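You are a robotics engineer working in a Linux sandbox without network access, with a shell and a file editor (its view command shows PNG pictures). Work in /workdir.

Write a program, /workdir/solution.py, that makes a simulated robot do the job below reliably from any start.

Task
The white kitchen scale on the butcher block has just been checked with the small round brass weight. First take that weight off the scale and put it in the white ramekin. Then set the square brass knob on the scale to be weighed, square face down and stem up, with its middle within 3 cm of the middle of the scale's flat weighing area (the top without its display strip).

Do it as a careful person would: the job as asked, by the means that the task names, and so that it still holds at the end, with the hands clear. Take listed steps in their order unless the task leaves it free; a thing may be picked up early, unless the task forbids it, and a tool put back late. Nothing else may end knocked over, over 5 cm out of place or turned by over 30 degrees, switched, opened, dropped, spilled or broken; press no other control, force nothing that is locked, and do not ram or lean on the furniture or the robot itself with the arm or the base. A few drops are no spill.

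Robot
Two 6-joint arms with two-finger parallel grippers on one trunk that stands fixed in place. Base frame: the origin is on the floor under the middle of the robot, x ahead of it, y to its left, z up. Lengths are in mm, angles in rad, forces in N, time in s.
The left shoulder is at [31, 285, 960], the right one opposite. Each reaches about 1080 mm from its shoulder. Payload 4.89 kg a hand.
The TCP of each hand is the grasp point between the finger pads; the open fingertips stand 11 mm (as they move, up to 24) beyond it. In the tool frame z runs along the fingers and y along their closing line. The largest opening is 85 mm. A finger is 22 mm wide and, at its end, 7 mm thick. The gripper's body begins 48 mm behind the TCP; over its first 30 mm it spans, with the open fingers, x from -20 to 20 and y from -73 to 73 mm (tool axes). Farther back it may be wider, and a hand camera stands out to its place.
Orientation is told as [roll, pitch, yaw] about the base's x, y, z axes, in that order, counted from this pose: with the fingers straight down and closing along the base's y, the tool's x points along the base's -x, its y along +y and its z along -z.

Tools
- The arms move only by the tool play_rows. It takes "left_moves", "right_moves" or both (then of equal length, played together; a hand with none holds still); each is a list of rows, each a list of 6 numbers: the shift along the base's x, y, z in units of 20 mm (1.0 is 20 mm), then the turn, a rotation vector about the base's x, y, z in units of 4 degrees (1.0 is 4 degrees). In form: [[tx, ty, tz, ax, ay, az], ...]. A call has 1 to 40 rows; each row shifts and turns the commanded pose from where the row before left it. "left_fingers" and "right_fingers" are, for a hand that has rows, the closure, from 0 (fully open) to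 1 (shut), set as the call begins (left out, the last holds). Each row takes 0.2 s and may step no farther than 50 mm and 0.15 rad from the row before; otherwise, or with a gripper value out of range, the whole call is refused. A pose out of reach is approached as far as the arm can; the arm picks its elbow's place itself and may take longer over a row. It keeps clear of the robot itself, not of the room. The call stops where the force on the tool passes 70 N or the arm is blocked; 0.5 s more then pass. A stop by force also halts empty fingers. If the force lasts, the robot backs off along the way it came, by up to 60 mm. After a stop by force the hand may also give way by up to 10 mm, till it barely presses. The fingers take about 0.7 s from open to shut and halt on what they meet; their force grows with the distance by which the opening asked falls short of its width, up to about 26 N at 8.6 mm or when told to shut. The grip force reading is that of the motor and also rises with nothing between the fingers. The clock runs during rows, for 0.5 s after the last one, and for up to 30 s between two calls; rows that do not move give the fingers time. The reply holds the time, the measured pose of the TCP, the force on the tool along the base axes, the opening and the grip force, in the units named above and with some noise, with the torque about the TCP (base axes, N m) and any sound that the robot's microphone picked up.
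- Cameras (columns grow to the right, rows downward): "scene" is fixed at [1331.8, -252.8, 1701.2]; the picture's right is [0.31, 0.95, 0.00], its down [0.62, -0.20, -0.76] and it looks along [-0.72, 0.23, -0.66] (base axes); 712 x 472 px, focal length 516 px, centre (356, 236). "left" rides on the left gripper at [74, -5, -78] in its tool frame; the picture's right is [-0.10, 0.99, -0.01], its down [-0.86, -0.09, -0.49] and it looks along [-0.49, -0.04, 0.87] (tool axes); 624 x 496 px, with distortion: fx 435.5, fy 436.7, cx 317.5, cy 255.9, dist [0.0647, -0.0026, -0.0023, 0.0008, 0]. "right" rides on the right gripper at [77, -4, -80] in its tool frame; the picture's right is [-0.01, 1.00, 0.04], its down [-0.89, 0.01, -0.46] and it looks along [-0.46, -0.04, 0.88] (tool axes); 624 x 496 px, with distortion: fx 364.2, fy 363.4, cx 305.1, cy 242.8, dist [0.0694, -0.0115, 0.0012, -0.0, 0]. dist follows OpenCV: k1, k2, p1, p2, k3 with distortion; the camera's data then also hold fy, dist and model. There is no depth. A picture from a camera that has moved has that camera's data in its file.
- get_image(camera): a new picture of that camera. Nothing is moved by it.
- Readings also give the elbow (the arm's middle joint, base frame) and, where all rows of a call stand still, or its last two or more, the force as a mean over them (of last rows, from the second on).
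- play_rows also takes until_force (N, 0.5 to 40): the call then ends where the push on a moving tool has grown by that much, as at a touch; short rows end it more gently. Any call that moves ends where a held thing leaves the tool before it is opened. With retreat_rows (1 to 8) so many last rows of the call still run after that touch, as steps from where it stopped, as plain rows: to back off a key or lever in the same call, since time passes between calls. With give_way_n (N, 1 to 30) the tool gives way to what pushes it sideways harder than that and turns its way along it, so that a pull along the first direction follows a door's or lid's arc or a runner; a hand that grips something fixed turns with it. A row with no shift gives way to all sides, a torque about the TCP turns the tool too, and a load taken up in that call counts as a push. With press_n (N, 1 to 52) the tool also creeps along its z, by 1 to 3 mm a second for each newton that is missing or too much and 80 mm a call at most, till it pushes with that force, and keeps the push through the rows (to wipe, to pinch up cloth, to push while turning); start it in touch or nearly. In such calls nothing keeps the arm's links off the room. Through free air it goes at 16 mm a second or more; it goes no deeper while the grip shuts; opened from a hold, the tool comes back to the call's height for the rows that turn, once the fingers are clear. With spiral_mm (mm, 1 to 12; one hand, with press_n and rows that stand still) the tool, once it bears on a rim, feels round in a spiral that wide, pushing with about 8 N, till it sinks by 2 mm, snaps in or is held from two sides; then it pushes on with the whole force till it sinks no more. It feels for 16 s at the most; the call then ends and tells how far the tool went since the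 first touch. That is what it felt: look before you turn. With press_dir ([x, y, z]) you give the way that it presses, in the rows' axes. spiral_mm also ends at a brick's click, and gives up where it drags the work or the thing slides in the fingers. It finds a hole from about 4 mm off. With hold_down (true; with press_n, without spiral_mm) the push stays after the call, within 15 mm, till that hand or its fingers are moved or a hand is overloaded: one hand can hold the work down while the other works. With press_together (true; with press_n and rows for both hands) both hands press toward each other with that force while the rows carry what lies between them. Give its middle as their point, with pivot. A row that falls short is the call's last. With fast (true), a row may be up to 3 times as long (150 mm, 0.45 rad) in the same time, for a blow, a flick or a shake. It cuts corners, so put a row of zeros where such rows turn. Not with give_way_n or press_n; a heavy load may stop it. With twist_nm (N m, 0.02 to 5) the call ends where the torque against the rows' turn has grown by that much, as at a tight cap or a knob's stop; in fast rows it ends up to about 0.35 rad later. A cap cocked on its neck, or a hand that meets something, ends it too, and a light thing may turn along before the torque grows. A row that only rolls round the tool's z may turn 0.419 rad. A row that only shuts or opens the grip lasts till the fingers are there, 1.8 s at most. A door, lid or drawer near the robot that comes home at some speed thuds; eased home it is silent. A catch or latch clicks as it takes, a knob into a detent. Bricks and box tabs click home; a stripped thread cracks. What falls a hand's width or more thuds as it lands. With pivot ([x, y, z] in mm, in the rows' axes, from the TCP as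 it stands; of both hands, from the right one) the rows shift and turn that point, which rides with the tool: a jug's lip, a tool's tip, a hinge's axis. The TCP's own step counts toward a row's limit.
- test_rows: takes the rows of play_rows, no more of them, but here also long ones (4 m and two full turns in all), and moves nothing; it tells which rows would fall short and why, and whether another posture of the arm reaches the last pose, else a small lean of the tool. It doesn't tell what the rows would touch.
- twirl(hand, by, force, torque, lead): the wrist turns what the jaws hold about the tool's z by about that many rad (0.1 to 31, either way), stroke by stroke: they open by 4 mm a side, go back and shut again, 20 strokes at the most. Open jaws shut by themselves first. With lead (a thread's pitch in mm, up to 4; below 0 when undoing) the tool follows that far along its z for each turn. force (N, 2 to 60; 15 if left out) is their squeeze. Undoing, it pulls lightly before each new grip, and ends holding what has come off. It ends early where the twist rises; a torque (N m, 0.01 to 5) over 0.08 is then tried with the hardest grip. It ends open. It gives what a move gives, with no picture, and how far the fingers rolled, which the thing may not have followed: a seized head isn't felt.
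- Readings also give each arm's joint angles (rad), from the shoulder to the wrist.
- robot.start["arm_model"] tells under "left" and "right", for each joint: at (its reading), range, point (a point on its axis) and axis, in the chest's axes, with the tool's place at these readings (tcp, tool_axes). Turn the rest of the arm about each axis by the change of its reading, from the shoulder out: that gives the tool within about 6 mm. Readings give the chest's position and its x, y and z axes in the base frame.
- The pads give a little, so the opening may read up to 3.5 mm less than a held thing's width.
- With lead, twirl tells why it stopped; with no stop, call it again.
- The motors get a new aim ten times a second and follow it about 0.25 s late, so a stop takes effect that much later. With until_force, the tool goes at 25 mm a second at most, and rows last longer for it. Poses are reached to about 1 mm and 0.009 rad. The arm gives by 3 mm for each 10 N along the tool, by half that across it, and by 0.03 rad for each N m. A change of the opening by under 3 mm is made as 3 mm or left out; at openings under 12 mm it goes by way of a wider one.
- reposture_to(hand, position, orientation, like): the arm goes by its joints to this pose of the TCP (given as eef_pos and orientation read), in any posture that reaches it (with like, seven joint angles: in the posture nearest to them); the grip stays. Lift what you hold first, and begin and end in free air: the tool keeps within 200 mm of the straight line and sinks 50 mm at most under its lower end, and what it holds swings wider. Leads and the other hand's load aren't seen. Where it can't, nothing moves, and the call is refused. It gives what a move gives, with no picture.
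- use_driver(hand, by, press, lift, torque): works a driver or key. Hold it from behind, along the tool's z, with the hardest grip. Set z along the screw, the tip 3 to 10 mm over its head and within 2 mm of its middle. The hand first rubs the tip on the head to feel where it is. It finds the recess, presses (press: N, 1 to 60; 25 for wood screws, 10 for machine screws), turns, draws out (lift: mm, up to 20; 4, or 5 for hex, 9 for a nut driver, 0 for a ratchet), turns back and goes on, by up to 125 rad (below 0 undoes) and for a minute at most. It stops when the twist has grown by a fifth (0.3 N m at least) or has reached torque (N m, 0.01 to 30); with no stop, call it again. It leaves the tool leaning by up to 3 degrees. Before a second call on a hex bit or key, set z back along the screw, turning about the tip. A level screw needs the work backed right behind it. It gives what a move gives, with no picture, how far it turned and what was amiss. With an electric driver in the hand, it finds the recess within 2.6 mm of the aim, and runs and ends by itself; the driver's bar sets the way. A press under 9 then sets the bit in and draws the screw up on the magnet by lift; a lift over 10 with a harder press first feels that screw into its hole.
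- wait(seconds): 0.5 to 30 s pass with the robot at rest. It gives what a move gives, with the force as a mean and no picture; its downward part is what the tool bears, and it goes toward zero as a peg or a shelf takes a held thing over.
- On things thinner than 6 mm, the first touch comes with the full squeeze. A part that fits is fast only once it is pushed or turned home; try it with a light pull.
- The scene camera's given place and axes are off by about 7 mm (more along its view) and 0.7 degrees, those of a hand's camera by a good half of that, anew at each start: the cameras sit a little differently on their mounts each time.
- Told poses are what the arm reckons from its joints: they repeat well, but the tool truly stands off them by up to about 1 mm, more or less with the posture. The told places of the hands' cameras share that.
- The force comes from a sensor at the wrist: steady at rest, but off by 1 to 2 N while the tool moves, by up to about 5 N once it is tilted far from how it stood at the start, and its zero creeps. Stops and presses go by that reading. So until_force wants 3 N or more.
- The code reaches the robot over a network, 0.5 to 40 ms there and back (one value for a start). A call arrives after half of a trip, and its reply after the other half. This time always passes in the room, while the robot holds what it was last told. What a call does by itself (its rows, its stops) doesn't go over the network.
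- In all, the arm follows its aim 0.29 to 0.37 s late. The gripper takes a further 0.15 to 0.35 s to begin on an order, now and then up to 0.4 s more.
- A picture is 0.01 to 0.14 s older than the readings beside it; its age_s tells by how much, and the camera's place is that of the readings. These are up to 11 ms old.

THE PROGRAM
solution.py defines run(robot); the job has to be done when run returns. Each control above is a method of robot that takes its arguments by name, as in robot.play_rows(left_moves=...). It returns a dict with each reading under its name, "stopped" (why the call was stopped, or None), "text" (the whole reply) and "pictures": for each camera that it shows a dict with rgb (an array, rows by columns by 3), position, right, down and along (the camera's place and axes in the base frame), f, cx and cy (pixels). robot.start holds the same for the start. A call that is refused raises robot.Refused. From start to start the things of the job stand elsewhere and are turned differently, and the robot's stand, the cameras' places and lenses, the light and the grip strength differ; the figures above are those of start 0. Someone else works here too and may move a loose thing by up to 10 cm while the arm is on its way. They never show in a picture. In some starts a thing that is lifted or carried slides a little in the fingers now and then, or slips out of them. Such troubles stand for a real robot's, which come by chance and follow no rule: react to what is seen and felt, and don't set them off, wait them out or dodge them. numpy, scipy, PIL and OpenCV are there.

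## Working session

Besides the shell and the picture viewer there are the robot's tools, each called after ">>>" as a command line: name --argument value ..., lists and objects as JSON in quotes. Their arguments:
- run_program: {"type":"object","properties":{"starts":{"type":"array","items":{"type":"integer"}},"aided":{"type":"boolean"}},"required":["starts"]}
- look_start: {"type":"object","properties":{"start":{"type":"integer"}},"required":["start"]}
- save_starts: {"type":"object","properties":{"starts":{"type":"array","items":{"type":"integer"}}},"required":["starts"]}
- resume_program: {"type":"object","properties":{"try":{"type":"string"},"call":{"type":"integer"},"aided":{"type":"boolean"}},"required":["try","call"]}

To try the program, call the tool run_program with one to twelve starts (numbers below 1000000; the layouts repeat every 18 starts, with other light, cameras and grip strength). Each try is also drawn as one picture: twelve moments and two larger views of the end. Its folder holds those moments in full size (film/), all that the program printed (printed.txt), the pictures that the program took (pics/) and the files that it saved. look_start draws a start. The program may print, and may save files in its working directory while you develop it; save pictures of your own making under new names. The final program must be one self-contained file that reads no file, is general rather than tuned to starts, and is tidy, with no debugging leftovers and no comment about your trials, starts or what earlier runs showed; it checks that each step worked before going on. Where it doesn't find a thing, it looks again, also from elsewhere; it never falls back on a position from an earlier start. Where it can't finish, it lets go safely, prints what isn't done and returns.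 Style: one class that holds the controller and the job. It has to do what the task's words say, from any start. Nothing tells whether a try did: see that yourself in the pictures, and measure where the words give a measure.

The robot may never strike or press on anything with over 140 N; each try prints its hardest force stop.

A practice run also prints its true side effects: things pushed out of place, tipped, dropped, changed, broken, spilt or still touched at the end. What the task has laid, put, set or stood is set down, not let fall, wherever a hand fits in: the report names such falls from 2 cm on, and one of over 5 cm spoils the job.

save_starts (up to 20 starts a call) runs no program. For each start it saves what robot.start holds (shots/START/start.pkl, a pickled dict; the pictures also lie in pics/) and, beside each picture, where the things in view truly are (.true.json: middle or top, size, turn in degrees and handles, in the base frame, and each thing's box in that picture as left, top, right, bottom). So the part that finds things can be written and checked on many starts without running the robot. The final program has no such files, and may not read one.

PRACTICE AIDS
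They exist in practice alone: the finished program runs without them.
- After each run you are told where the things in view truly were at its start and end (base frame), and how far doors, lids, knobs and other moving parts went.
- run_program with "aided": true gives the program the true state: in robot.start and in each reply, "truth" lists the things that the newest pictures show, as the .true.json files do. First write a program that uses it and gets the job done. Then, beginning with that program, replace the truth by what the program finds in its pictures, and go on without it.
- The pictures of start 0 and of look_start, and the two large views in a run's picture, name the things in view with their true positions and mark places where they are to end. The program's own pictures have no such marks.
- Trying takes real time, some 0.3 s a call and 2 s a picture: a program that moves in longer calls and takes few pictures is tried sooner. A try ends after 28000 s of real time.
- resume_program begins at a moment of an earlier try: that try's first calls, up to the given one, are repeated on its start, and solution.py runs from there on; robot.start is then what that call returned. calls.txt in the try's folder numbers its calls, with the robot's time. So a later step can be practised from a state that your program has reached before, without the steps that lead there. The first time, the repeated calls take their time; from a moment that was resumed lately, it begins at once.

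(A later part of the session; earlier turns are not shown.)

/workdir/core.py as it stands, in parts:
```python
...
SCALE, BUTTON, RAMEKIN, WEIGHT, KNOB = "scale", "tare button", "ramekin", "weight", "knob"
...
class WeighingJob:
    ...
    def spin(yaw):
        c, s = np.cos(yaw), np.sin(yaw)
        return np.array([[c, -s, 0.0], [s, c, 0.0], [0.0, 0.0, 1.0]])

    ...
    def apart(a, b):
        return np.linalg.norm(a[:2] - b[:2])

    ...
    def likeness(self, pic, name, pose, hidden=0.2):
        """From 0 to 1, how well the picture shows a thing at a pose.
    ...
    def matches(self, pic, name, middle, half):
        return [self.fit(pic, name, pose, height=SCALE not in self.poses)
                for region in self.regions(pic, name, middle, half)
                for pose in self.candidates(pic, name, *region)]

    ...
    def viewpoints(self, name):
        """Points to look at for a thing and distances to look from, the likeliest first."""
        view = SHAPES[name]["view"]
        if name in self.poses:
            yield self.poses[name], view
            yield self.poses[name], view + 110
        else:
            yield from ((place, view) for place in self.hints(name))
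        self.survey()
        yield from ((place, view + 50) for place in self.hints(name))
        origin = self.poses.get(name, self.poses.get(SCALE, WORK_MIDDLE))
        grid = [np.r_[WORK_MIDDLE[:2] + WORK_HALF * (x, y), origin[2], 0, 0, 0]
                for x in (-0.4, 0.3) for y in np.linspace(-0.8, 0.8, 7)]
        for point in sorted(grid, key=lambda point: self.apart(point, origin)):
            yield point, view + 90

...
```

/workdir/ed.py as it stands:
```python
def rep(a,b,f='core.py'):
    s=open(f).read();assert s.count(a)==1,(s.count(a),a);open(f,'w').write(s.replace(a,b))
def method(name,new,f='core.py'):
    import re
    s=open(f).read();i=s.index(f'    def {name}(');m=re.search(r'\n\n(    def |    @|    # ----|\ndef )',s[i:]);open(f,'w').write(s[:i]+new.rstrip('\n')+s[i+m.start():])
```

View /workdir/pics/m.png

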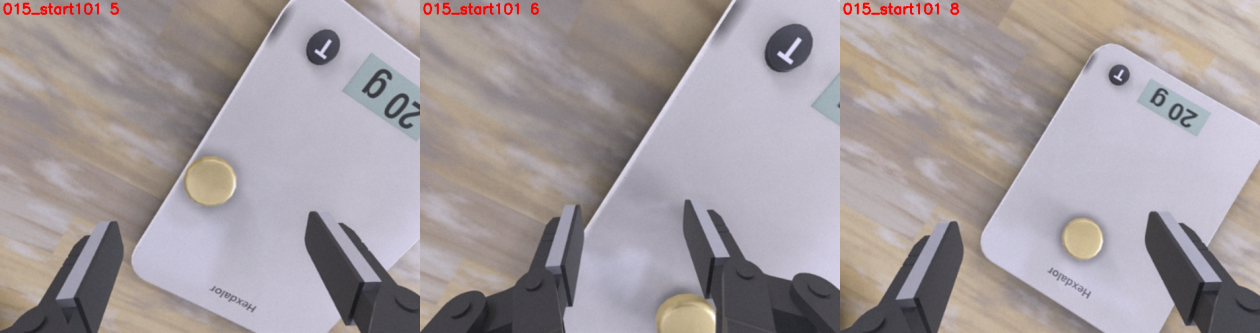

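```bash
cd /workdir && cp core.py solution.py && sed -n 1,66p solution.py && sed -n 395,450p solution.py && grep -n "open(\|pickle\|truth\|start0\|imwrite" solution.py
```

```text
"""Put the brass check weight into the ramekin, then stand the brass knob on the kitchen scale.

Things are found by fitting their outlines to the edges in a picture: roughly with the scene
camera, then exactly with a hand camera that has been trued up on its own fingertips.
Lengths are in mm. A thing's pose is the middle of its foot, its turn about the vertical and
its tilt about its own x and y. A hand's angles are roll, pitch and yaw, as the robot reads them.
"""
import itertools

import cv2
import numpy as np
from scipy import ndimage
from scipy.spatial.transform import Rotation

SCALE, BUTTON, RAMEKIN, WEIGHT, KNOB = "scale", "tare button", "ramekin", "weight", "knob"

# Outlines are rounded rectangles. edge, top and floor: the heights of the outline, of the whole
# and of what it carries; grain and turns: the steps of the search; view: how far to look from;
# pale: from what part of its size outward it is light; sure: the likeness that counts as seen.
SHAPES = {
    SCALE: dict(half=(84.6, 109.4), corner=20.0, edge=18.0, top=18.0, floor=18.0,
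                grain=4.0, turns=range(0, 180, 3), view=320.0, pale=0.2, sure=0.7),
    RAMEKIN: dict(half=(44.8, 44.8), corner=44.8, edge=40.5, top=41.0, floor=7.0,
                  grain=2.5, turns=[0], view=270.0, pale=0.8, sure=0.6),
    WEIGHT: dict(half=(16.6, 16.6), corner=16.6, edge=8.0, top=11.0,
                 grain=1.3, turns=[0], view=220.0, pale=0.85, sure=0.5),
    KNOB: dict(half=(18.7, 18.7), corner=1.0, edge=6.0, top=29.0,
               grain=1.3, turns=range(0, 90, 6), view=220.0, pale=0.7, sure=0.62),
    BUTTON: dict(half=(10.0, 10.0), corner=10.0, top=3.0),
}
STEM_RADIUS = 5.7
PAN_ON_SCALE = np.array([0.0, 18.0, 18.0])
BUTTON_ON_SCALE = np.array([55.0, -86.0, 18.0])

# The tilt and the foot's height of a thing that leans on the scale's edge.
LEANING_TILT, LEANING_RISE = 0.5, 11.0

# width: of the gripped part; gape and release: the opening before and after the hold;
# tips: the fingertips' height over the thing's foot; headroom: kept free under it on the way;
# leans: how far the fingers may lean from the vertical, in degrees.
GRIPS = {
    WEIGHT: dict(width=34.0, gape=50.0, release=40.0, tips=1.0, headroom=11.0,
                 leans=range(0, 51, 5), target=RAMEKIN),
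    KNOB: dict(width=12.0, gape=30.0, release=32.0, tips=12.0, headroom=19.0,
               leans=range(0, 66, 5), target=SCALE),
}

SIDES = {"left": 1, "right": -1}
UP = np.array([0.0, 0.0, 1.0])
FINGERS_DOWN = np.diag([-1.0, 1.0, -1.0])
FULL_OPENING = 85.0
ARM_LENGTH, WRIST_OFFSET, WRIST_LINK, HAND_LENGTH = 817.0, 134.0, 100.0, 242.0
HAND_UNDERSIDE = np.array([[-42, y, -z] for y in (-30, 0, 30) for z in range(70, 200, 20)])
PARKED = np.array([330.0, 0.0, 310.0])
HOVER_HEIGHT = 84.0

# A hand's yaw from its arm's bearing, in degrees, either way round. These turn the camera
# outward, so that it is on top when the fingers lean out to reach far.
SWINGS = {1: range(170, 79, -15), -1: range(-145, -79, 15)}

# The space before the robot that is searched.
WORK_MIDDLE, WORK_HALF = np.array([820.0, 0.0, 1030.0]), np.array([430.0, 900.0])
PLACE_TOLERANCE = 15.0
ATTEMPTS = 20


        """Whether a brass thing can stand so: on the scale, in the ramekin or beside both."""
        for holder in (SCALE, RAMEKIN):
            gap = self.outside(holder, self.poses[holder], pose)
            if gap < 9:
                return gap < 2 and np.isclose(pose[2], self.floor(holder)[2])
        return np.isclose(pose[2], self.block())

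    def leaning(self, pic, name, poses):
        """Fit again those poses that lie by the scale's edge, as if the thing leaned on it."""
        for pose in poses:
            gap = self.outside(SCALE, self.poses[SCALE], pose)
            if -5 < gap < 30:
                outward = self.outside(SCALE, self.poses[SCALE], pose[:3] + np.eye(3)) - gap
                tilt = LEANING_TILT * np.cross(UP, outward) @ self.spin(pose[3])
                ray = pose[:3] - pic["position"]
                foot = pose[:3] + ray * (self.block() + LEANING_RISE - pose[2]) / ray[2]
                pose = self.fit(pic, name, np.r_[foot, pose[3], tilt[:2]])
                pose = self.fit(pic, name, pose, tilt=True)
                if 0.25 < np.hypot(*pose[4:]) < 0.9:
                    yield pose

    def oriented(self, pic, poses):
        """Turn poses of the scale so that its dark tare button fits; drop those where it can't."""
        ring = BUTTON_ON_SCALE + [7.5 * self.spin(turn)[:, 0] for turn in np.arange(0, 6.2, 0.25)]
        for pose in poses:
            ways = (pose, pose + [0, 0, 0, np.pi, 0, 0])
            lights = [self.lightness(pic, self.placed(way, ring)).mean() for way in ways]
            if min(lights) < 0.7:
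                yield ways[np.argmin(lights)]

    def spot(self, pic, name, near):
        """The pose at which a hand picture shows a thing round about an expected one, or None."""
        poses = self.matches(pic, name, near, pic["position"][2] - near[2])
        if name in GRIPS:
            poses = [*filter(self.stands, poses), *self.leaning(pic, name, [near, *poses])]
        elif name == SCALE:
            poses = [self.fit(pic, name, pose, height=True) for pose in poses]
            poses = [*self.oriented(pic, poses)]
        # Level poses and the expected place are favoured.
        scores = [self.likeness(pic, name, pose) + 0.08 * (self.apart(pose, near) < 5)
                  - 0.05 * pose[4:].any() for pose in poses]
        if max(scores, default=0.0) < SHAPES[name]["sure"]:
            return None
        return poses[np.argmax(scores)]

    def hints(self, name):
        """The few places where the scene camera's picture looks most like a thing."""
        poses = self.matches(self.overview, name, WORK_MIDDLE, WORK_HALF)
        places = []
        for pose in sorted(poses, key=lambda pose: -self.likeness(self.overview, name, pose)):
            if all(self.apart(pose, place) > 80 for place in places):
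                places.append(pose)
        return places[:3]

    def viewpoints(self, name):
        """Points to look at for a thing and distances to look from, the likeliest first."""
```

>>> run_program --starts '[1008,1009,1010,1011,1012,1013,1014,1015,1016]'

```text
start 1008: the program ran to its end; ended at 115 s after 61 calls; force stops 0; side effects: none; picture: runs/016_start1008/film.png
truly, at the start (base frame, mm): small brass weight middle [958.0, -25.0, 1048.0], turned -17.0 degrees; ramekin middle [723.0, 90.0, 1045.0], turned 75.0 degrees; square brass knob middle [752.0, -136.0, 1039.0], turned -25.0 degrees; kitchen scale pan top [947.0, -81.0, 1042.0], turned 71.0 degrees; microwave time dial middle [659.0, -354.0, 866.0], turned to -0.0 degrees (shut 0.0, open 240.0)
truly, at the end (base frame, mm): small brass weight middle [729.0, 97.0, 1037.0], turned -8.0 degrees; ramekin middle [723.0, 90.0, 1045.0], turned 75.0 degrees; square brass knob middle [947.0, -80.0, 1057.0], turned -25.0 degrees; kitchen scale pan top [947.0, -81.0, 1042.0], turned 71.0 degrees
truly, parts that move: microwave time dial turns from 0 (shut) to 240 (open) degrees: -0 at the start, -0 to -0 on the way, -0 at the end; kitchen scale tare button slides from 0 (shut) to 2 (open) mm: -0 at the start, -0 to -0 on the way, -0 at the end; microwave door turns from 0 (shut) to 88 (open) degrees: 0 at the start, 0 to 0 on the way, 0 at the end; right front burner knob turns from 0 (shut) to 160 (open) degrees: -0 at the start, -0 to -0 on the way, -0 at the end; microwave stop button slides from 0 (shut) to 2 (open) mm: -0 at the start, -0 to -0 on the way, -0 at the end; microwave start button slides from 0 (shut) to 2 (open) mm: -0 at the start, -0 to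 -0 on the way, -0 at the end
The knob slipped from the fingers.
Done: the weight is in the ramekin and the knob stands on the scale.

start 1009: the program ran to its end; ended at 117 s after 56 calls; force stops 0; side effects: none; picture: runs/016_start1009/film.png
truly, at the start (base frame, mm): small brass weight middle [850.0, 135.0, 1045.0], turned -67.0 degrees; ramekin middle [704.0, 348.0, 1042.0], turned -16.0 degrees; square brass knob middle [1022.0, -241.0, 1036.0], turned 125.0 degrees; kitchen scale pan top [869.0, 73.0, 1040.0], turned 74.0 degrees
truly, at the end (base frame, mm): small brass weight middle [705.0, 350.0, 1034.0], turned -53.0 degrees; ramekin middle [704.0, 349.0, 1042.0], turned -16.0 degrees; square brass knob middle [870.0, 71.0, 1054.0], turned 151.0 degrees; kitchen scale pan top [869.0, 73.0, 1040.0], turned 74.0 degrees
truly, parts that move: kitchen scale tare button slides from 0 (shut) to 2 (open) mm: -0 at the start, -0 to -0 on the way, -0 at the end; microwave door turns from 0 (shut) to 88 (open) degrees: 0 at the start, 0 to 0 on the way, 0 at the end; right front burner knob turns from 0 (shut) to 160 (open) degrees: -0 at the start, -0 to -0 on the way, -0 at the end; middle burner knob turns from 0 (shut) to 160 (open) degrees: -0 at the start, -0 to -0 on the way, -0 at the end; right rear burner knob turns from 0 (shut) to 160 (open) degrees: -0 at the start, -0 to -0 on the way, -0 at the end
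Done: the weight is in the ramekin and the knob stands on the scale.

start 1010: the program ran to its end; ended at 149 s after 77 calls; force stops 0; side effects: none; picture: runs/016_start1010/film.png
truly, at the start (base frame, mm): small brass weight middle [805.0, -35.0, 1054.0], turned 100.0 degrees; ramekin middle [883.0, 311.0, 1050.0], turned 80.0 degrees; square brass knob middle [671.0, -391.0, 1045.0], turned 81.0 degrees; kitchen scale pan top [819.0, -92.0, 1048.0], turned 101.0 degrees
truly, at the end (base frame, mm): small brass weight middle [886.0, 311.0, 1043.0], turned 127.0 degrees; ramekin middle [883.0, 311.0, 1050.0], turned 80.0 degrees; square brass knob middle [819.0, -90.0, 1063.0], turned 108.0 degrees; kitchen scale pan top [819.0, -92.0, 1048.0], turned 101.0 degrees
truly, parts that move: right front burner knob turns from 0 (shut) to 160 (open) degrees: -0 at the start, -0 to -0 on the way, -0 at the end; microwave time dial turns from 0 (shut) to 240 (open) degrees: -0 at the start, -0 to -0 on the way, -0 at the end; kitchen scale tare button slides from 0 (shut) to 2 (open) mm: -0 at the start, -0 to -0 on the way, -0 at the end; microwave door turns from 0 (shut) to 88 (open) degrees: 0 at the start, 0 to 0 on the way, 0 at the end; right rear burner knob turns from 0 (shut) to 160 (open) degrees: -0 at the start, -0 to -0 on the way, -0 at the end; middle burner knob turns from 0 (shut) to 160 (open) degrees: -0 at the start, -0 to -0 on the way, -0 at the end
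The knob slipped from the fingers.
The knob slipped from the fingers.
Done: the weight is in the ramekin and the knob stands on the scale.

start 1011: the program ran to its end; ended at 118 s after 54 calls; force stops 0; side effects: none; picture: runs/016_start1011/film.png
truly, at the start (base frame, mm): small brass weight middle [790.0, -9.0, 1057.0], turned -66.0 degrees; ramekin middle [943.0, 333.0, 1054.0], turned -149.0 degrees; square brass knob middle [751.0, -259.0, 1048.0], turned -113.0 degrees; kitchen scale pan top [847.0, 23.0, 1052.0], turned 89.0 degrees
truly, at the end (base frame, mm): small brass weight middle [944.0, 329.0, 1046.0], turned -41.0 degrees; ramekin middle [943.0, 331.0, 1054.0], turned -150.0 degrees; square brass knob middle [844.0, 21.0, 1066.0], turned -96.0 degrees; kitchen scale pan top [847.0, 23.0, 1052.0], turned 89.0 degrees
truly, parts that move: kitchen scale tare button slides from 0 (shut) to 2 (open) mm: -0 at the start, -0 to -0 on the way, -0 at the end; microwave door turns from 0 (shut) to 88 (open) degrees: 0 at the start, 0 to 0 on the way, 0 at the end
Done: the weight is in the ramekin and the knob stands on the scale.

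start 1012: the program ran to its end; ended at 112 s after 54 calls; force stops 0; side effects: none; picture: runs/016_start1012/film.png
truly, at the start (base frame, mm): small brass weight middle [683.0, -83.0, 1059.0], turned -1.0 degrees; ramekin middle [709.0, 276.0, 1055.0], turned 86.0 degrees; square brass knob middle [679.0, -418.0, 1050.0], turned 24.0 degrees; kitchen scale pan top [755.0, -65.0, 1053.0], turned 71.0 degrees
truly, at the end (base frame, mm): small brass weight middle [710.0, 277.0, 1048.0], turned 26.0 degrees; ramekin middle [709.0, 277.0, 1055.0], turned 86.0 degrees; square brass knob middle [755.0, -66.0, 1068.0], turned 50.0 degrees; kitchen scale pan top [755.0, -65.0, 1053.0], turned 71.0 degrees; hex nut middle [761.0, -367.0, 1038.0], turned 34.0 degrees
truly, parts that move: microwave time dial turns from 0 (shut) to 240 (open) degrees: -0 at the start, -0 to -0 on the way, -0 at the end; kitchen scale tare button slides from 0 (shut) to 2 (open) mm: -0 at the start, -0 to -0 on the way, -0 at the end; microwave door turns from 0 (shut) to 88 (open) degrees: 0 at the start, 0 to 0 on the way, 0 at the end; right front burner knob turns from 0 (shut) to 160 (open) degrees: -0 at the start, -0 to -0 on the way, -0 at the end; middle burner knob turns from 0 (shut) to 160 (open) degrees: -0 at the start, -0 to -0 on the way, -0 at the end
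Done: the weight is in the ramekin and the knob stands on the scale.

start 1013: the program ran to its end; ended at 109 s after 50 calls; force stops 0; side effects: none; picture: runs/016_start1013/film.png
truly, at the start (base frame, mm): small brass weight middle [883.0, -33.0, 1060.0], turned -137.0 degrees; ramekin middle [972.0, 135.0, 1056.0], turned -33.0 degrees; square brass knob middle [952.0, -244.0, 1051.0], turned -108.0 degrees; kitchen scale pan top [899.0, -67.0, 1054.0], turned 74.0 degrees; microwave time dial middle [624.0, -310.0, 878.0], turned to -0.0 degrees (shut 0.0, open 240.0)
truly, at the end (base frame, mm): small brass weight middle [978.0, 132.0, 1049.0], turned -126.0 degrees; ramekin middle [972.0, 135.0, 1056.0], turned -33.0 degrees; square brass knob middle [899.0, -68.0, 1069.0], turned -96.0 degrees; kitchen scale pan top [899.0, -67.0, 1054.0], turned 74.0 degrees
truly, parts that move: microwave time dial turns from 0 (shut) to 240 (open) degrees: -0 at the start, -0 to -0 on the way, -0 at the end; kitchen scale tare button slides from 0 (shut) to 2 (open) mm: -0 at the start, -0 to -0 on the way, -0 at the end; microwave door turns from 0 (shut) to 88 (open) degrees: 0 at the start, 0 to 0 on the way, 0 at the end
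Done: the weight is in the ramekin and the knob stands on the scale.

start 1014: the program ran to its end; ended at 95 s after 49 calls; force stops 0; side effects: none; picture: runs/016_start1014/film.png
truly, at the start (base frame, mm): small brass weight middle [902.0, 177.0, 1052.0], turned -106.0 degrees; ramekin middle [791.0, 415.0, 1049.0], turned 169.0 degrees; square brass knob middle [920.0, -48.0, 1043.0], turned -40.0 degrees; kitchen scale pan top [916.0, 213.0, 1047.0], turned 81.0 degrees
truly, at the end (base frame, mm): small brass weight middle [793.0, 414.0, 1041.0], turned -90.0 degrees; ramekin middle [791.0, 415.0, 1049.0], turned 169.0 degrees; square brass knob middle [916.0, 213.0, 1061.0], turned -25.0 degrees; kitchen scale pan top [916.0, 213.0, 1047.0], turned 81.0 degrees
truly, parts that move: right front burner knob turns from 0 (shut) to 160 (open) degrees: -0 at the start, -0 to -0 on the way, -0 at the end; kitchen scale tare button slides from 0 (shut) to 2 (open) mm: -0 at the start, -0 to -0 on the way, -0 at the end; right rear burner knob turns from 0 (shut) to 160 (open) degrees: -0 at the start, -0 to -0 on the way, -0 at the end; middle burner knob turns from 0 (shut) to 160 (open) degrees: -0 at the start, -0 to -0 on the way, -0 at the end; microwave door turns from 0 (shut) to 88 (open) degrees: 0 at the start, 0 to 0 on the way, 0 at the end; microwave stop button slides from 0 (shut) to 2 (open) mm: -0 at the start, -0 to -0 on the way, -0 at the end; microwave start button slides from 0 (shut) to 2 (open) mm: -0 at the start, -0 to -0 on the way, -0 at the end
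Done: the weight is in the ramekin and the knob stands on the scale.

start 1015: the program ran to its end; ended at 111 s after 54 calls; force stops 0; side effects: none; picture: runs/016_start1015/film.png
truly, at the start (base frame, mm): small brass weight middle [873.0, -22.0, 1063.0], turned 90.0 degrees; ramekin middle [717.0, 189.0, 1060.0], turned 90.0 degrees; square brass knob middle [938.0, -192.0, 1054.0], turned 18.0 degrees; kitchen scale pan top [795.0, 30.0, 1058.0], turned 95.0 degrees
truly, at the end (base frame, mm): small brass weight middle [723.0, 187.0, 1052.0], turned 99.0 degrees; ramekin middle [717.0, 189.0, 1060.0], turned 90.0 degrees; square brass knob middle [798.0, 31.0, 1072.0], turned 35.0 degrees; kitchen scale pan top [795.0, 30.0, 1058.0], turned 95.0 degrees
truly, parts that move: kitchen scale tare button slides from 0 (shut) to 2 (open) mm: -0 at the start, -0 to -0 on the way, -0 at the end; microwave door turns from 0 (shut) to 88 (open) degrees: 0 at the start, 0 to 0 on the way, 0 at the end; microwave time dial turns from 0 (shut) to 240 (open) degrees: -0 at the start, -0 to -0 on the way, -0 at the end
Done: the weight is in the ramekin and the knob stands on the scale.

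start 1016: the program ran to its end; ended at 114 s after 52 calls; force stops 0; side effects: none; picture: runs/016_start1016/film.png
truly, at the start (base frame, mm): small brass weight middle [781.0, 100.0, 1050.0], turned -18.0 degrees; ramekin middle [964.0, 285.0, 1046.0], turned 174.0 degrees; square brass knob middle [764.0, -232.0, 1041.0], turned 71.0 degrees; kitchen scale pan top [823.0, 64.0, 1044.0], turned 81.0 degrees
truly, at the end (base frame, mm): small brass weight middle [969.0, 284.0, 1039.0], turned -6.0 degrees; ramekin middle [964.0, 285.0, 1046.0], turned 174.0 degrees; square brass knob middle [821.0, 63.0, 1059.0], turned 89.0 degrees; kitchen scale pan top [823.0, 64.0, 1044.0], turned 81.0 degrees
truly, parts that move: kitchen scale tare button slides from 0 (shut) to 2 (open) mm: -0 at the start, -0 to -0 on the way, -0 at the end; microwave door turns from 0 (shut) to 88 (open) degrees: 0 at the start, 0 to 0 on the way, 0 at the end
Done: the weight is in the ramekin and the knob stands on the scale.
```

>>> run_program --starts '[1017,1018,1019,1020,1021,1022,1023,1024,1025]'

```text
start 1017: the program ran to its end; ended at 97 s after 51 calls; force stops 0; side effects: none; picture: runs/017_start1017/film.png
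truly, at the start (base frame, mm): small brass weight middle [843.0, 324.0, 1047.0], turned 160.0 degrees; ramekin middle [831.0, 456.0, 1044.0], turned 147.0 degrees; square brass knob middle [606.0, 201.0, 1038.0], turned 153.0 degrees; kitchen scale pan top [824.0, 287.0, 1042.0], turned 79.0 degrees
truly, at the end (base frame, mm): small brass weight middle [832.0, 455.0, 1036.0], turned 176.0 degrees; ramekin middle [831.0, 456.0, 1044.0], turned 147.0 degrees; square brass knob middle [823.0, 287.0, 1056.0], turned 165.0 degrees; kitchen scale pan top [824.0, 287.0, 1042.0], turned 79.0 degrees
truly, parts that move: kitchen scale tare button slides from 0 (shut) to 2 (open) mm: -0 at the start, -0 to -0 on the way, -0 at the end; microwave door turns from 0 (shut) to 88 (open) degrees: 0 at the start, 0 to 0 on the way, 0 at the end; right front burner knob turns from 0 (shut) to 160 (open) degrees: -0 at the start, -0 to -0 on the way, -0 at the end; microwave time dial turns from 0 (shut) to 240 (open) degrees: -0 at the start, -0 to -0 on the way, -0 at the end
Done: the weight is in the ramekin and the knob stands on the scale.

start 1018: the program ran to its end; ended at 90 s after 45 calls; force stops 0; side effects: none; picture: runs/017_start1018/film.png
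truly, at the start (base frame, mm): small brass weight middle [808.0, -212.0, 1062.0], turned 84.0 degrees; ramekin middle [636.0, -145.0, 1058.0], turned -108.0 degrees; square brass knob middle [983.0, -471.0, 1053.0], turned -35.0 degrees; kitchen scale pan top [853.0, -260.0, 1056.0], turned 86.0 degrees; microwave time dial middle [576.0, -392.0, 880.0], turned to -0.0 degrees (shut 0.0, open 240.0)
truly, at the end (base frame, mm): small brass weight middle [635.0, -144.0, 1051.0], turned 94.0 degrees; ramekin middle [636.0, -145.0, 1058.0], turned -108.0 degrees; square brass knob middle [851.0, -258.0, 1071.0], turned -20.0 degrees; kitchen scale pan top [853.0, -260.0, 1056.0], turned 86.0 degrees; microwave time dial middle [576.0, -392.0, 880.0], turned to -0.0 degrees (shut 0.0, open 240.0); right front burner knob middle [593.0, 446.0, 884.0], turned to -0.0 degrees (shut 0.0, open 160.0)
truly, parts that move: microwave time dial turns from 0 (shut) to 240 (open) degrees: -0 at the start, -0 to -0 on the way, -0 at the end; right front burner knob turns from 0 (shut) to 160 (open) degrees: -0 at the start, -0 to -0 on the way, -0 at the end; kitchen scale tare button slides from 0 (shut) to 2 (open) mm: -0 at the start, -0 to -0 on the way, -0 at the end; microwave door turns from 0 (shut) to 88 (open) degrees: 0 at the start, 0 to 0 on the way, 0 at the end; microwave stop button slides from 0 (shut) to 2 (open) mm: -0 at the start, -0 to -0 on the way, -0 at the end; microwave start button slides from 0 (shut) to 2 (open) mm: -0 at the start, -0 to -0 on the way, -0 at the end
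Done: the weight is in the ramekin and the knob stands on the scale.

start 1019: the program ran to its end; ended at 119 s after 65 calls; force stops 0; side effects: none; picture: runs/017_start1019/film.png
truly, at the start (base frame, mm): small brass weight middle [859.0, -135.0, 1062.0], turned -4.0 degrees; ramekin middle [642.0, -13.0, 1059.0], turned 14.0 degrees; square brass knob middle [633.0, -363.0, 1053.0], turned -120.0 degrees; kitchen scale pan top [850.0, -202.0, 1057.0], turned 86.0 degrees
truly, at the end (base frame, mm): small brass weight middle [645.0, -11.0, 1051.0], turned -14.0 degrees; ramekin middle [642.0, -13.0, 1059.0], turned 14.0 degrees; square brass knob middle [852.0, -202.0, 1071.0], turned -110.0 degrees; kitchen scale pan top [850.0, -202.0, 1057.0], turned 86.0 degrees; right front burner knob middle [587.0, 506.0, 884.0], turned to -0.0 degrees (shut 0.0, open 160.0)
truly, parts that move: right front burner knob turns from 0 (shut) to 160 (open) degrees: -0 at the start, -0 to -0 on the way, -0 at the end; microwave time dial turns from 0 (shut) to 240 (open) degrees: -0 at the start, -0 to -0 on the way, -0 at the end; kitchen scale tare button slides from 0 (shut) to 2 (open) mm: -0 at the start, -0 to -0 on the way, -0 at the end; microwave door turns from 0 (shut) to 88 (open) degrees: 0 at the start, 0 to 0 on the way, 0 at the end; microwave stop button slides from 0 (shut) to 2 (open) mm: -0 at the start, -0 to -0 on the way, -0 at the end; microwave start button slides from 0 (shut) to 2 (open) mm: -0 at the start, -0 to -0 on the way, -0 at the end
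Done: the weight is in the ramekin and the knob stands on the scale.

start 1020: the program ran to its end; ended at 103 s after 50 calls; force stops 0; side effects: none; picture: runs/017_start1020/film.png
truly, at the start (base frame, mm): small brass weight middle [773.0, 58.0, 1058.0], turned 56.0 degrees; ramekin middle [827.0, 201.0, 1055.0], turned -162.0 degrees; square brass knob middle [790.0, -188.0, 1049.0], turned 89.0 degrees; kitchen scale pan top [776.0, -11.0, 1052.0], turned 83.0 degrees; microwave time dial middle [594.0, -307.0, 876.0], turned to -0.0 degrees (shut 0.0, open 240.0)
truly, at the end (base frame, mm): small brass weight middle [830.0, 201.0, 1047.0], turned 67.0 degrees; ramekin middle [827.0, 201.0, 1055.0], turned -162.0 degrees; square brass knob middle [779.0, -11.0, 1067.0], turned 100.0 degrees; kitchen scale pan top [776.0, -11.0, 1052.0], turned 83.0 degrees
truly, parts that move: microwave time dial turns from 0 (shut) to 240 (open) degrees: -0 at the start, -0 to -0 on the way, -0 at the end; kitchen scale tare button slides from 0 (shut) to 2 (open) mm: -0 at the start, -0 to -0 on the way, -0 at the end; microwave door turns from 0 (shut) to 88 (open) degrees: 0 at the start, 0 to 0 on the way, 0 at the end
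Done: the weight is in the ramekin and the knob stands on the scale.

start 1021: the program ran to its end; ended at 149 s after 78 calls; force stops 0; side effects: none; picture: runs/017_start1021/film.png
truly, at the start (base frame, mm): small brass weight middle [948.0, -11.0, 1062.0], turned 58.0 degrees; ramekin middle [739.0, 345.0, 1059.0], turned -137.0 degrees; square brass knob middle [839.0, -178.0, 1053.0], turned 73.0 degrees; kitchen scale pan top [854.0, -42.0, 1056.0], turned 71.0 degrees
truly, at the end (base frame, mm): small brass weight middle [748.0, 343.0, 1051.0], turned 84.0 degrees; ramekin middle [739.0, 345.0, 1059.0], turned -137.0 degrees; square brass knob middle [854.0, -43.0, 1071.0], turned 73.0 degrees; kitchen scale pan top [854.0, -42.0, 1056.0], turned 71.0 degrees
truly, parts that move: kitchen scale tare button slides from 0 (shut) to 2 (open) mm: -0 at the start, -0 to -0 on the way, -0 at the end; microwave door turns from 0 (shut) to 88 (open) degrees: 0 at the start, 0 to 0 on the way, 0 at the end; right front burner knob turns from 0 (shut) to 160 (open) degrees: -0 at the start, -0 to -0 on the way, -0 at the end; right rear burner knob turns from 0 (shut) to 160 (open) degrees: -0 at the start, -0 to -0 on the way, -0 at the end; middle burner knob turns from 0 (shut) to 160 (open) degrees: -0 at the start, -0 to -0 on the way, -0 at the end
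The knob slipped from the fingers.
The knob slipped from the fingers.
Done: the weight is in the ramekin and the knob stands on the scale.

start 1022: the program ran to its end; ended at 102 s after 51 calls; force stops 0; side effects: none; picture: runs/017_start1022/film.png
truly, at the start (base frame, mm): small brass weight middle [596.0, 663.0, 1056.0], turned 61.0 degrees; ramekin middle [438.0, 900.0, 1053.0], turned -53.0 degrees; square brass knob middle [735.0, 223.0, 1047.0], turned 43.0 degrees; kitchen scale pan top [637.0, 628.0, 1050.0], turned 129.0 degrees
truly, at the end (base frame, mm): small brass weight middle [436.0, 900.0, 1045.0], turned 95.0 degrees; ramekin middle [438.0, 900.0, 1053.0], turned -54.0 degrees; square brass knob middle [637.0, 629.0, 1065.0], turned 79.0 degrees; kitchen scale pan top [637.0, 628.0, 1050.0], turned 129.0 degrees; kitchen scale middle [651.0, 639.0, 1041.0], turned 129.0 degrees
truly, parts that move: microwave door turns from 0 (shut) to 88 (open) degrees: 0 at the start, 0 to 0 on the way, 0 at the end; kitchen scale tare button slides from 0 (shut) to 2 (open) mm: -0 at the start, -0 to -0 on the way, -0 at the end; microwave time dial turns from 0 (shut) to 240 (open) degrees: -0 at the start, -0 to -0 on the way, -0 at the end; microwave start button slides from 0 (shut) to 2 (open) mm: -0 at the start, -0 to -0 on the way, -0 at the end; microwave stop button slides from 0 (shut) to 2 (open) mm: -0 at the start, -0 to -0 on the way, -0 at the end
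Done: the weight is in the ramekin and the knob stands on the scale.

start 1023: the program ran to its end; ended at 93 s after 49 calls; force stops 0; side effects: none; picture: runs/017_start1023/film.png
truly, at the start (base frame, mm): small brass weight middle [831.0, 64.0, 1044.0], turned -23.0 degrees; ramekin middle [945.0, 298.0, 1041.0], turned 58.0 degrees; square brass knob middle [810.0, -63.0, 1035.0], turned 74.0 degrees; kitchen scale pan top [895.0, 117.0, 1039.0], turned 96.0 degrees
truly, at the end (base frame, mm): small brass weight middle [948.0, 298.0, 1033.0], turned -6.0 degrees; ramekin middle [945.0, 298.0, 1041.0], turned 58.0 degrees; square brass knob middle [898.0, 118.0, 1053.0], turned 87.0 degrees; kitchen scale pan top [895.0, 117.0, 1039.0], turned 96.0 degrees
truly, parts that move: kitchen scale tare button slides from 0 (shut) to 2 (open) mm: -0 at the start, -0 to -0 on the way, -0 at the end; microwave door turns from 0 (shut) to 88 (open) degrees: 0 at the start, 0 to 0 on the way, 0 at the end; microwave time dial turns from 0 (shut) to 240 (open) degrees: -0 at the start, -0 to -0 on the way, -0 at the end; microwave stop button slides from 0 (shut) to 2 (open) mm: -0 at the start, -0 to -0 on the way, -0 at the end
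Done: the weight is in the ramekin and the knob stands on the scale.

start 1024: the program ran to its end; ended at 157 s after 78 calls; force stops 0; side effects: none; picture: runs/017_start1024/film.png
truly, at the start (base frame, mm): small brass weight middle [825.0, -55.0, 1062.0], turned 69.0 degrees; ramekin middle [1011.0, 212.0, 1059.0], turned -121.0 degrees; square brass knob middle [809.0, -399.0, 1053.0], turned -62.0 degrees; kitchen scale pan top [872.0, -30.0, 1057.0], turned 97.0 degrees
truly, at the end (base frame, mm): small brass weight middle [1019.0, 211.0, 1051.0], turned 88.0 degrees; ramekin middle [1012.0, 212.0, 1059.0], turned -120.0 degrees; square brass knob middle [871.0, -29.0, 1071.0], turned -47.0 degrees; kitchen scale pan top [872.0, -30.0, 1057.0], turned 97.0 degrees; microwave time dial middle [567.0, -402.0, 881.0], turned to -0.0 degrees (shut 0.0, open 240.0); right front burner knob middle [618.0, 435.0, 885.0], turned to -0.0 degrees (shut 0.0, open 160.0)
truly, parts that move: right front burner knob turns from 0 (shut) to 160 (open) degrees: -0 at the start, -0 to -0 on the way, -0 at the end; microwave time dial turns from 0 (shut) to 240 (open) degrees: -0 at the start, -0 to -0 on the way, -0 at the end; kitchen scale tare button slides from 0 (shut) to 2 (open) mm: -0 at the start, -0 to -0 on the way, -0 at the end
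The knob slipped from the fingers.
The knob slipped from the fingers.
Done: the weight is in the ramekin and the knob stands on the scale.

start 1025: the program ran to its end; ended at 103 s after 49 calls; force stops 0; side effects: none; picture: runs/017_start1025/film.png
truly, at the start (base frame, mm): small brass weight middle [866.0, -55.0, 1049.0], turned -23.0 degrees; ramekin middle [903.0, 93.0, 1046.0], turned 139.0 degrees; square brass knob middle [796.0, -241.0, 1040.0], turned -137.0 degrees; kitchen scale pan top [875.0, -107.0, 1043.0], turned 91.0 degrees; microwave time dial middle [612.0, -285.0, 867.0], turned to -0.0 degrees (shut 0.0, open 240.0)
truly, at the end (base frame, mm): small brass weight middle [908.0, 89.0, 1038.0], turned -14.0 degrees; ramekin middle [903.0, 92.0, 1046.0], turned 139.0 degrees; square brass knob middle [876.0, -107.0, 1058.0], turned -130.0 degrees; kitchen scale pan top [875.0, -107.0, 1043.0], turned 91.0 degrees
truly, parts that move: microwave time dial turns from 0 (shut) to 240 (open) degrees: -0 at the start, -0 to -0 on the way, -0 at the end; kitchen scale tare button slides from 0 (shut) to 2 (open) mm: -0 at the start, -0 to -0 on the way, -0 at the end; microwave door turns from 0 (shut) to 88 (open) degrees: 0 at the start, 0 to 0 on the way, 0 at the end; microwave stop button slides from 0 (shut) to 2 (open) mm: -0 at the start, -0 to -0 on the way, -0 at the end
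Done: the weight is in the ramekin and the knob stands on the scale.
```

View /workdir/runs/017_start1022/film.png

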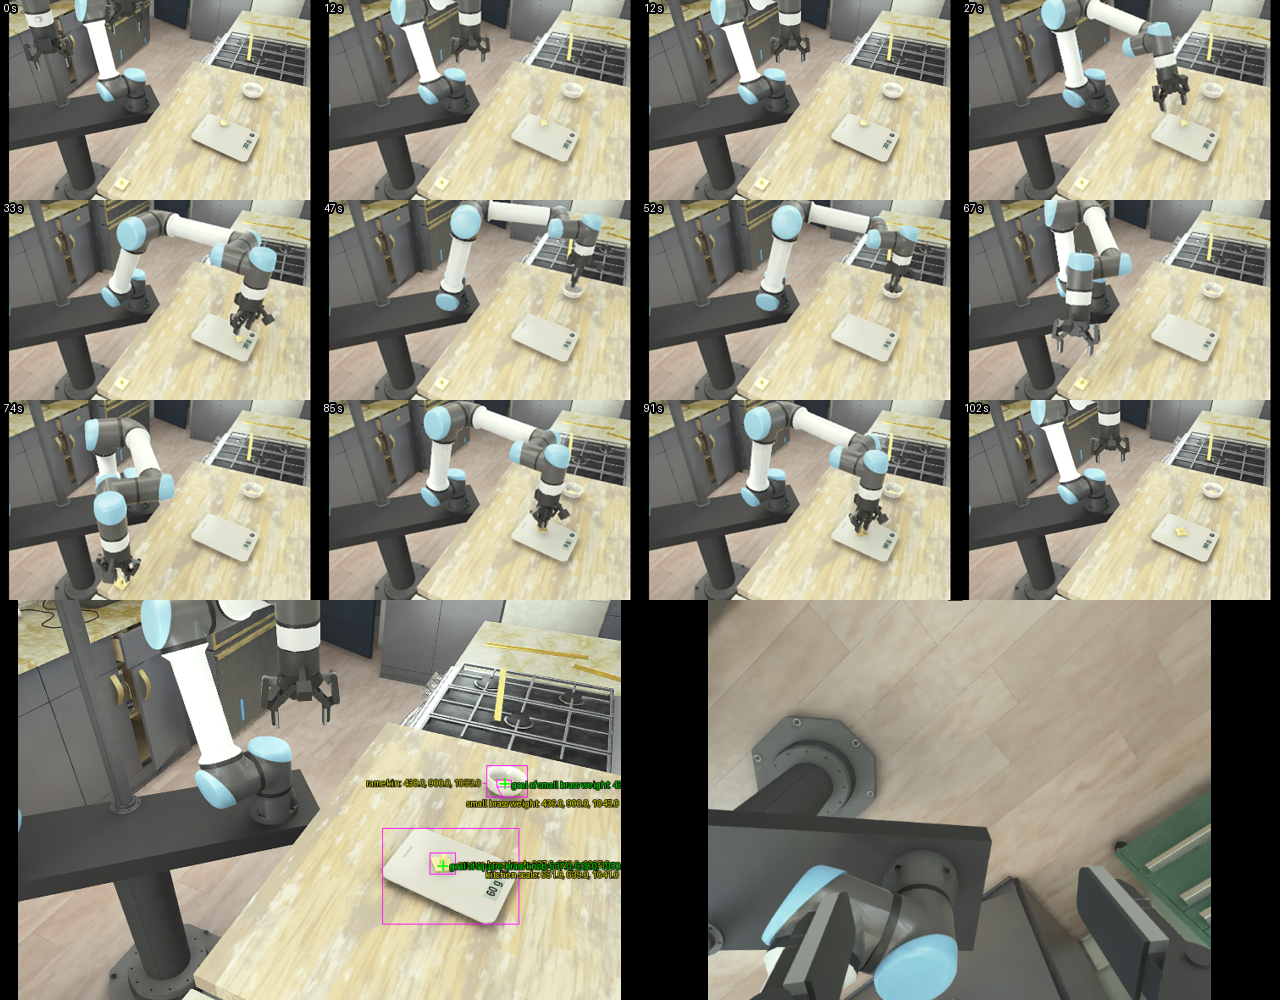

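View /workdir/runs/017_start1021/film.png

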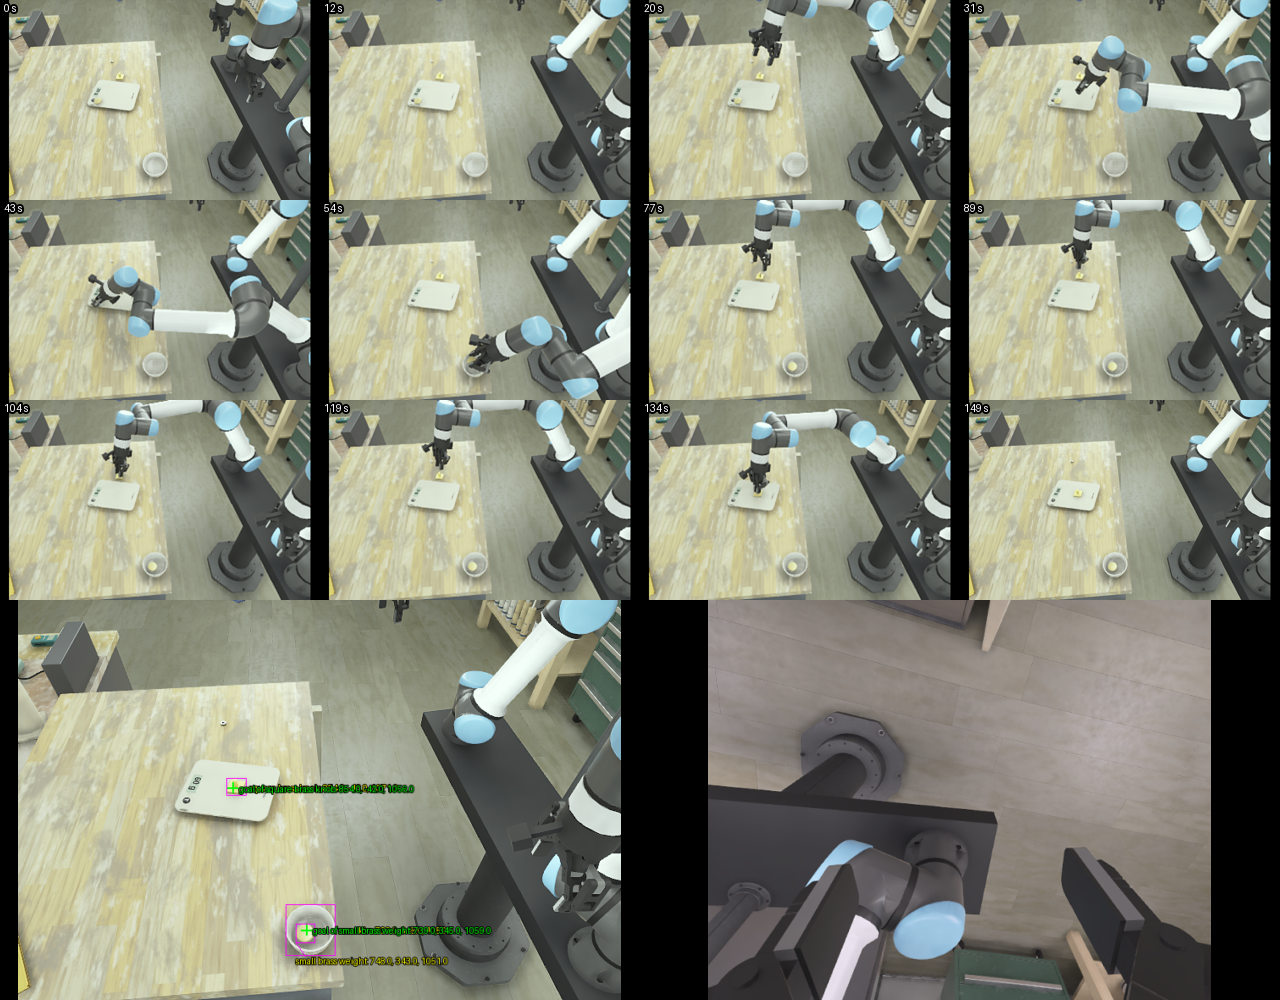

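```bash
cd /workdir && cat t11.py; cat fake.py; cat scen_tail.py; cat mk.py; cat scen.txt
```

```text
from fake import *
import json,sys,multiprocessing as mp,time
cv2.setNumThreads(1)
def work(x):
    st=pickle.load(open(f'shots/{x}/start.pkl','rb'));T={k:np.r_[v,0,0] for k,v in truth(json.load(open(f'shots/{x}/pics/000_scene.true.json'))['things']).items()}
    f=Fake(st);f.r=st;j=WeighingJob(f);j.overview=j.picture('scene');o=[]
    for n in NM:
        j.poses={} if n==SCALE else dict(T);t0=time.time();H=j.hints(n)
        k=[i for i,h in enumerate(H) if np.linalg.norm((h-T[n])[:2])<70]
        o.append((k[0] if k else 9,*( (np.linalg.norm((H[k[0]]-T[n])[:2]),(H[k[0]]-T[n])[2]) if k else (0,0)),time.time()-t0))
    return o
if __name__=='__main__':
    with mp.Pool() as P: R=np.array(P.map(work,range(72),1))
    for i,n in enumerate(NM): print(n,'rank',{s:int(r) for s,r in enumerate(R[:,i,0]) if r},'xy',R[:,i,1].max(),'z',np.sort(R[:,i,2])[[0,1,2,-3,-2,-1]],'t',R[:,i,3].max())
from data import *
import core,cv2
from core import *
np.set_printoptions(precision=2,suppress=True,linewidth=200)
class Fake:
    def __init__(s,st): s.start=st
    def get_image(s,camera): return s.r
def pics(pat='runs/00[78]_*',fresh=False):
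    for d,st,log in runs(pat):
        f=Fake(st);j=WeighingJob(f);known=truth(st.get('truth',[]))
        for i,r in enumerate(log):
            f.r=r;j.state=r['state'];cam=list(r['pictures'])[0]
            if fresh: j.camera_shifts={}
            known.update(truth(r.get('truth',[])))
            yield d,i,j,cam,r,j.picture(cam),{k:np.r_[v,0,0] for k,v in known.items()}
def draw(j,pic,items,k=1):
    im=pic['rgb'][:,:,::-1].copy();im[pic['clear']<.5,0]=160
    if k!=1: im=cv2.resize(im,None,fx=k,fy=k,interpolation=cv2.INTER_CUBIC)
    for name,pose,col in items:
        for p in j.project(pic,j.placed(pose,j.edges(name,pose,pic['position'])[0])): cv2.circle(im,tuple(int(x) for x in np.rint((p+.5)*k-.5)),1,col,-1)
    return im
def sheet(t,cols,w=None,out='pics/m.png'):
    if w: t=[cv2.resize(x,(w,w*496//624),interpolation=cv2.INTER_AREA) for x in t]
    t=list(t)
    while len(t)%cols:t.append(t[0]*0)
    cv2.imwrite(out,np.vstack([np.hstack(t[i:i+cols]) for i in range(0,len(t),cols)]))

class _Scen(_Dev):
    todo = {}
    def local(s, x, y, z): return np.r_[s.placed(s.poses[SCALE], np.array([x, y, z], float)), 0, 0, 0]
    def hints(s, name): return [] if 'blind' in s.todo else super().hints(name)
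    def deliver(s, name):
        if name not in s.todo: return super().deliver(name)
        f = s.todo.pop(name); s.robot.say('SCENARIO', name)
        drop = isinstance(f, list)
        if drop:
            if f[1:]: s.todo[name] = f[1:]
            q = f[0]; f = lambda s: s.local(*q, 0)
        if not callable(f):
            t = GRIPS[name]['target']; s.poses[t] = s.poses[t] + np.r_[f, 0, 0, 0, 0]; return super().deliver(name)
        goal = f(s); origin = s.poses[name]; start, facing = s.here()
        angles = s.stance(s.hand, goal, np.degrees(facing[1]), SWINGS[s.way][0]); tcp = s.grip_point(name, goal, angles)
        if s.carry(tcp, angles): drop or s.feel_down(tcp, angles, 8)
        elif not drop: s.todo[name] = f
        s.withdraw(60); s.poses[name] = goal
    def plan(s, name):
        p = super().plan(name)
        return (p[0], p[1], s.todo['lean'], p[3]) if name == WEIGHT and name in s.todo and 'lean' in s.todo else p
def run(robot):
    spy = _Spy(robot); j = _Scen(spy)
    key = tuple(np.round(robot.start['pictures']['scene']['position']).astype(int).tolist())
    j.todo = dict(SCEN[KEYS[key]])
    try: j.run()
    finally: _pk.dump((robot.start, spy.log), open('log.pkl', 'wb'))
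import pickle,sys,numpy as np,re
sc=open('scen.txt').read();K={}
for x in map(int,re.findall(r'^ *(\d+):',sc,re.M)): K[tuple(np.round(pickle.load(open(f'shots/{x}/start.pkl','rb'))['pictures']['scene']['position']).astype(int).tolist())]=x
open('solution.py','w').write(open('core.py').read()+open('dev_tail.py').read()+open((sys.argv+['scen_tail.py'])[1]).read()+f'KEYS={K}\nSCEN={{\n{sc}}}\n');print(list(K.values()))
2: {'top':[(60,-25,170,0),(-20,65,170,0),(60,-25,90,20),(-20,65,170,25)]},
11: {'top':[(60,-25,170,25),(60,-25,90,0),(-20,65,120,20),(60,-25,130,10)]},
```

```bash
cd /workdir && cp core.py core_v3.py && cat > e2.py <<'EOF'
from ed import *
rep('''# The space before the robot that is searched.
WORK_MIDDLE, WORK_HALF = np.array([820.0, 0.0, 1030.0]), np.array([430.0, 900.0])
PLACE_TOLERANCE = 15.0
''','''# The space before the robot that is searched, and the fan of places that the hands look over.
WORK_MIDDLE, WORK_HALF = np.array([750.0, 0.0, 1030.0]), np.array([500.0, 1100.0])
SWEEP_RADII, SWEEP_BEARINGS = (690.0, 970.0), np.linspace(-1.08, 1.08, 9)

PLACE_TOLERANCE = 15.0
''')
rep('''        grid = [np.r_[WORK_MIDDLE[:2] + WORK_HALF * (x, y), origin[2], 0, 0, 0]
                for x in (-0.4, 0.3) for y in np.linspace(-0.8, 0.8, 7)]
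        for point in sorted(grid, key=lambda point: self.apart(point, origin)):
''','''        fan = [np.r_[radius * self.spin(bearing)[:2, 0], origin[2], 0, 0, 0]
               for radius in SWEEP_RADII for bearing in SWEEP_BEARINGS]
        for point in sorted(fan, key=lambda point: self.apart(point, origin)):
''')
EOF
python e2.py && nproc && time python t11.py
```

```text
2
scale rank {45: 1, 47: 1} xy 25.002778508035817 z [-22.13 -13.56  -9.22  21.52  21.76  30.19] t 5.357583045959473
ramekin rank {} xy 44.92232278657647 z [0. 0. 0. 0. 0. 0.] t 0.1938002109527588
weight rank {12: 2, 22: 9, 56: 1} xy 55.053436034570396 z [-18. -18. -18.   0.   0.   0.] t 0.6618008613586426
knob rank {} xy 48.52719901523126 z [ 0.  0.  0.  0. 18. 18.] t 2.3162429332733154
real	4m46.312s
user	8m52.901s
sys	0m24.049s
```

```bash
cd /workdir && cat > e3.py <<'EOF'
from ed import *
rep('''# The space before the robot that is searched, and the fan of places that the hands look over.
WORK_MIDDLE, WORK_HALF = np.array([750.0, 0.0, 1030.0]), np.array([500.0, 1100.0])
SWEEP_RADII, SWEEP_BEARINGS = (690.0, 970.0), np.linspace(-1.08, 1.08, 9)
''','''# The scale is sought in the space before the robot and the other things round the scale, always
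# within the hands' sight. Where the scene camera doesn't help, they sweep over a fan of places.
WORK_MIDDLE, WORK_RADIUS, NEAR_SCALE = np.array([750.0, 0.0, 1030.0]), 850.0, 620.0
NEAREST, FARTHEST = 480.0, 1330.0
SWEEP_RADII, SWEEP_BEARINGS = (690.0, 970.0), np.linspace(-1.35, 1.35, 11)
''')
method('hints','''    def search_area(self):
        if SCALE in self.poses:
            return self.poses[SCALE], NEAR_SCALE
        return WORK_MIDDLE, WORK_RADIUS

    def worth_a_look(self, point):
        middle, radius = self.search_area()
        return self.apart(point, middle) < radius and NEAREST < np.hypot(*point[:2]) < FARTHEST

    def hints(self, name):
        """The few places where the scene camera's picture looks most like a thing."""
        poses = filter(self.worth_a_look, self.matches(self.overview, name, *self.search_area()))
        places = []
        for pose in sorted(poses, key=lambda pose: -self.likeness(self.overview, name, pose)):
            if all(self.apart(pose, place) > 80 for place in places):
                places.append(pose)
        return places[:3]
''')
rep('''        origin = self.poses.get(name, self.poses.get(SCALE, WORK_MIDDLE))
''','''        origin = self.poses.get(name, self.search_area()[0])
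''')
rep('''        for point in sorted(fan, key=lambda point: self.apart(point, origin)):
            yield point, view + 90
''','''        fan.sort(key=lambda point: self.apart(point, origin))
        yield from ((point, view + 90) for point in fan if self.worth_a_look(point))
''')
EOF
python e3.py && awk 'length>100{print FILENAME": "FNR": "length}' core.py; time python t11.py
```

```text
scale rank {45: 1} xy 36.41163457607591 z [-27.54 -12.07  -9.04  29.8   29.82  41.91] t 9.048307657241821
ramekin rank {} xy 49.04075421610575 z [0. 0. 0. 0. 0. 0.] t 0.11371564865112305
weight rank {} xy 55.096800438232634 z [-18. -18. -18.   0.   0.   0.] t 0.42296624183654785
knob rank {} xy 48.546830899209574 z [ 0.  0.  0.  0. 18. 18.] t 1.640956163406372
real	6m14.311s
user	11m50.803s
sys	0m26.589s
```

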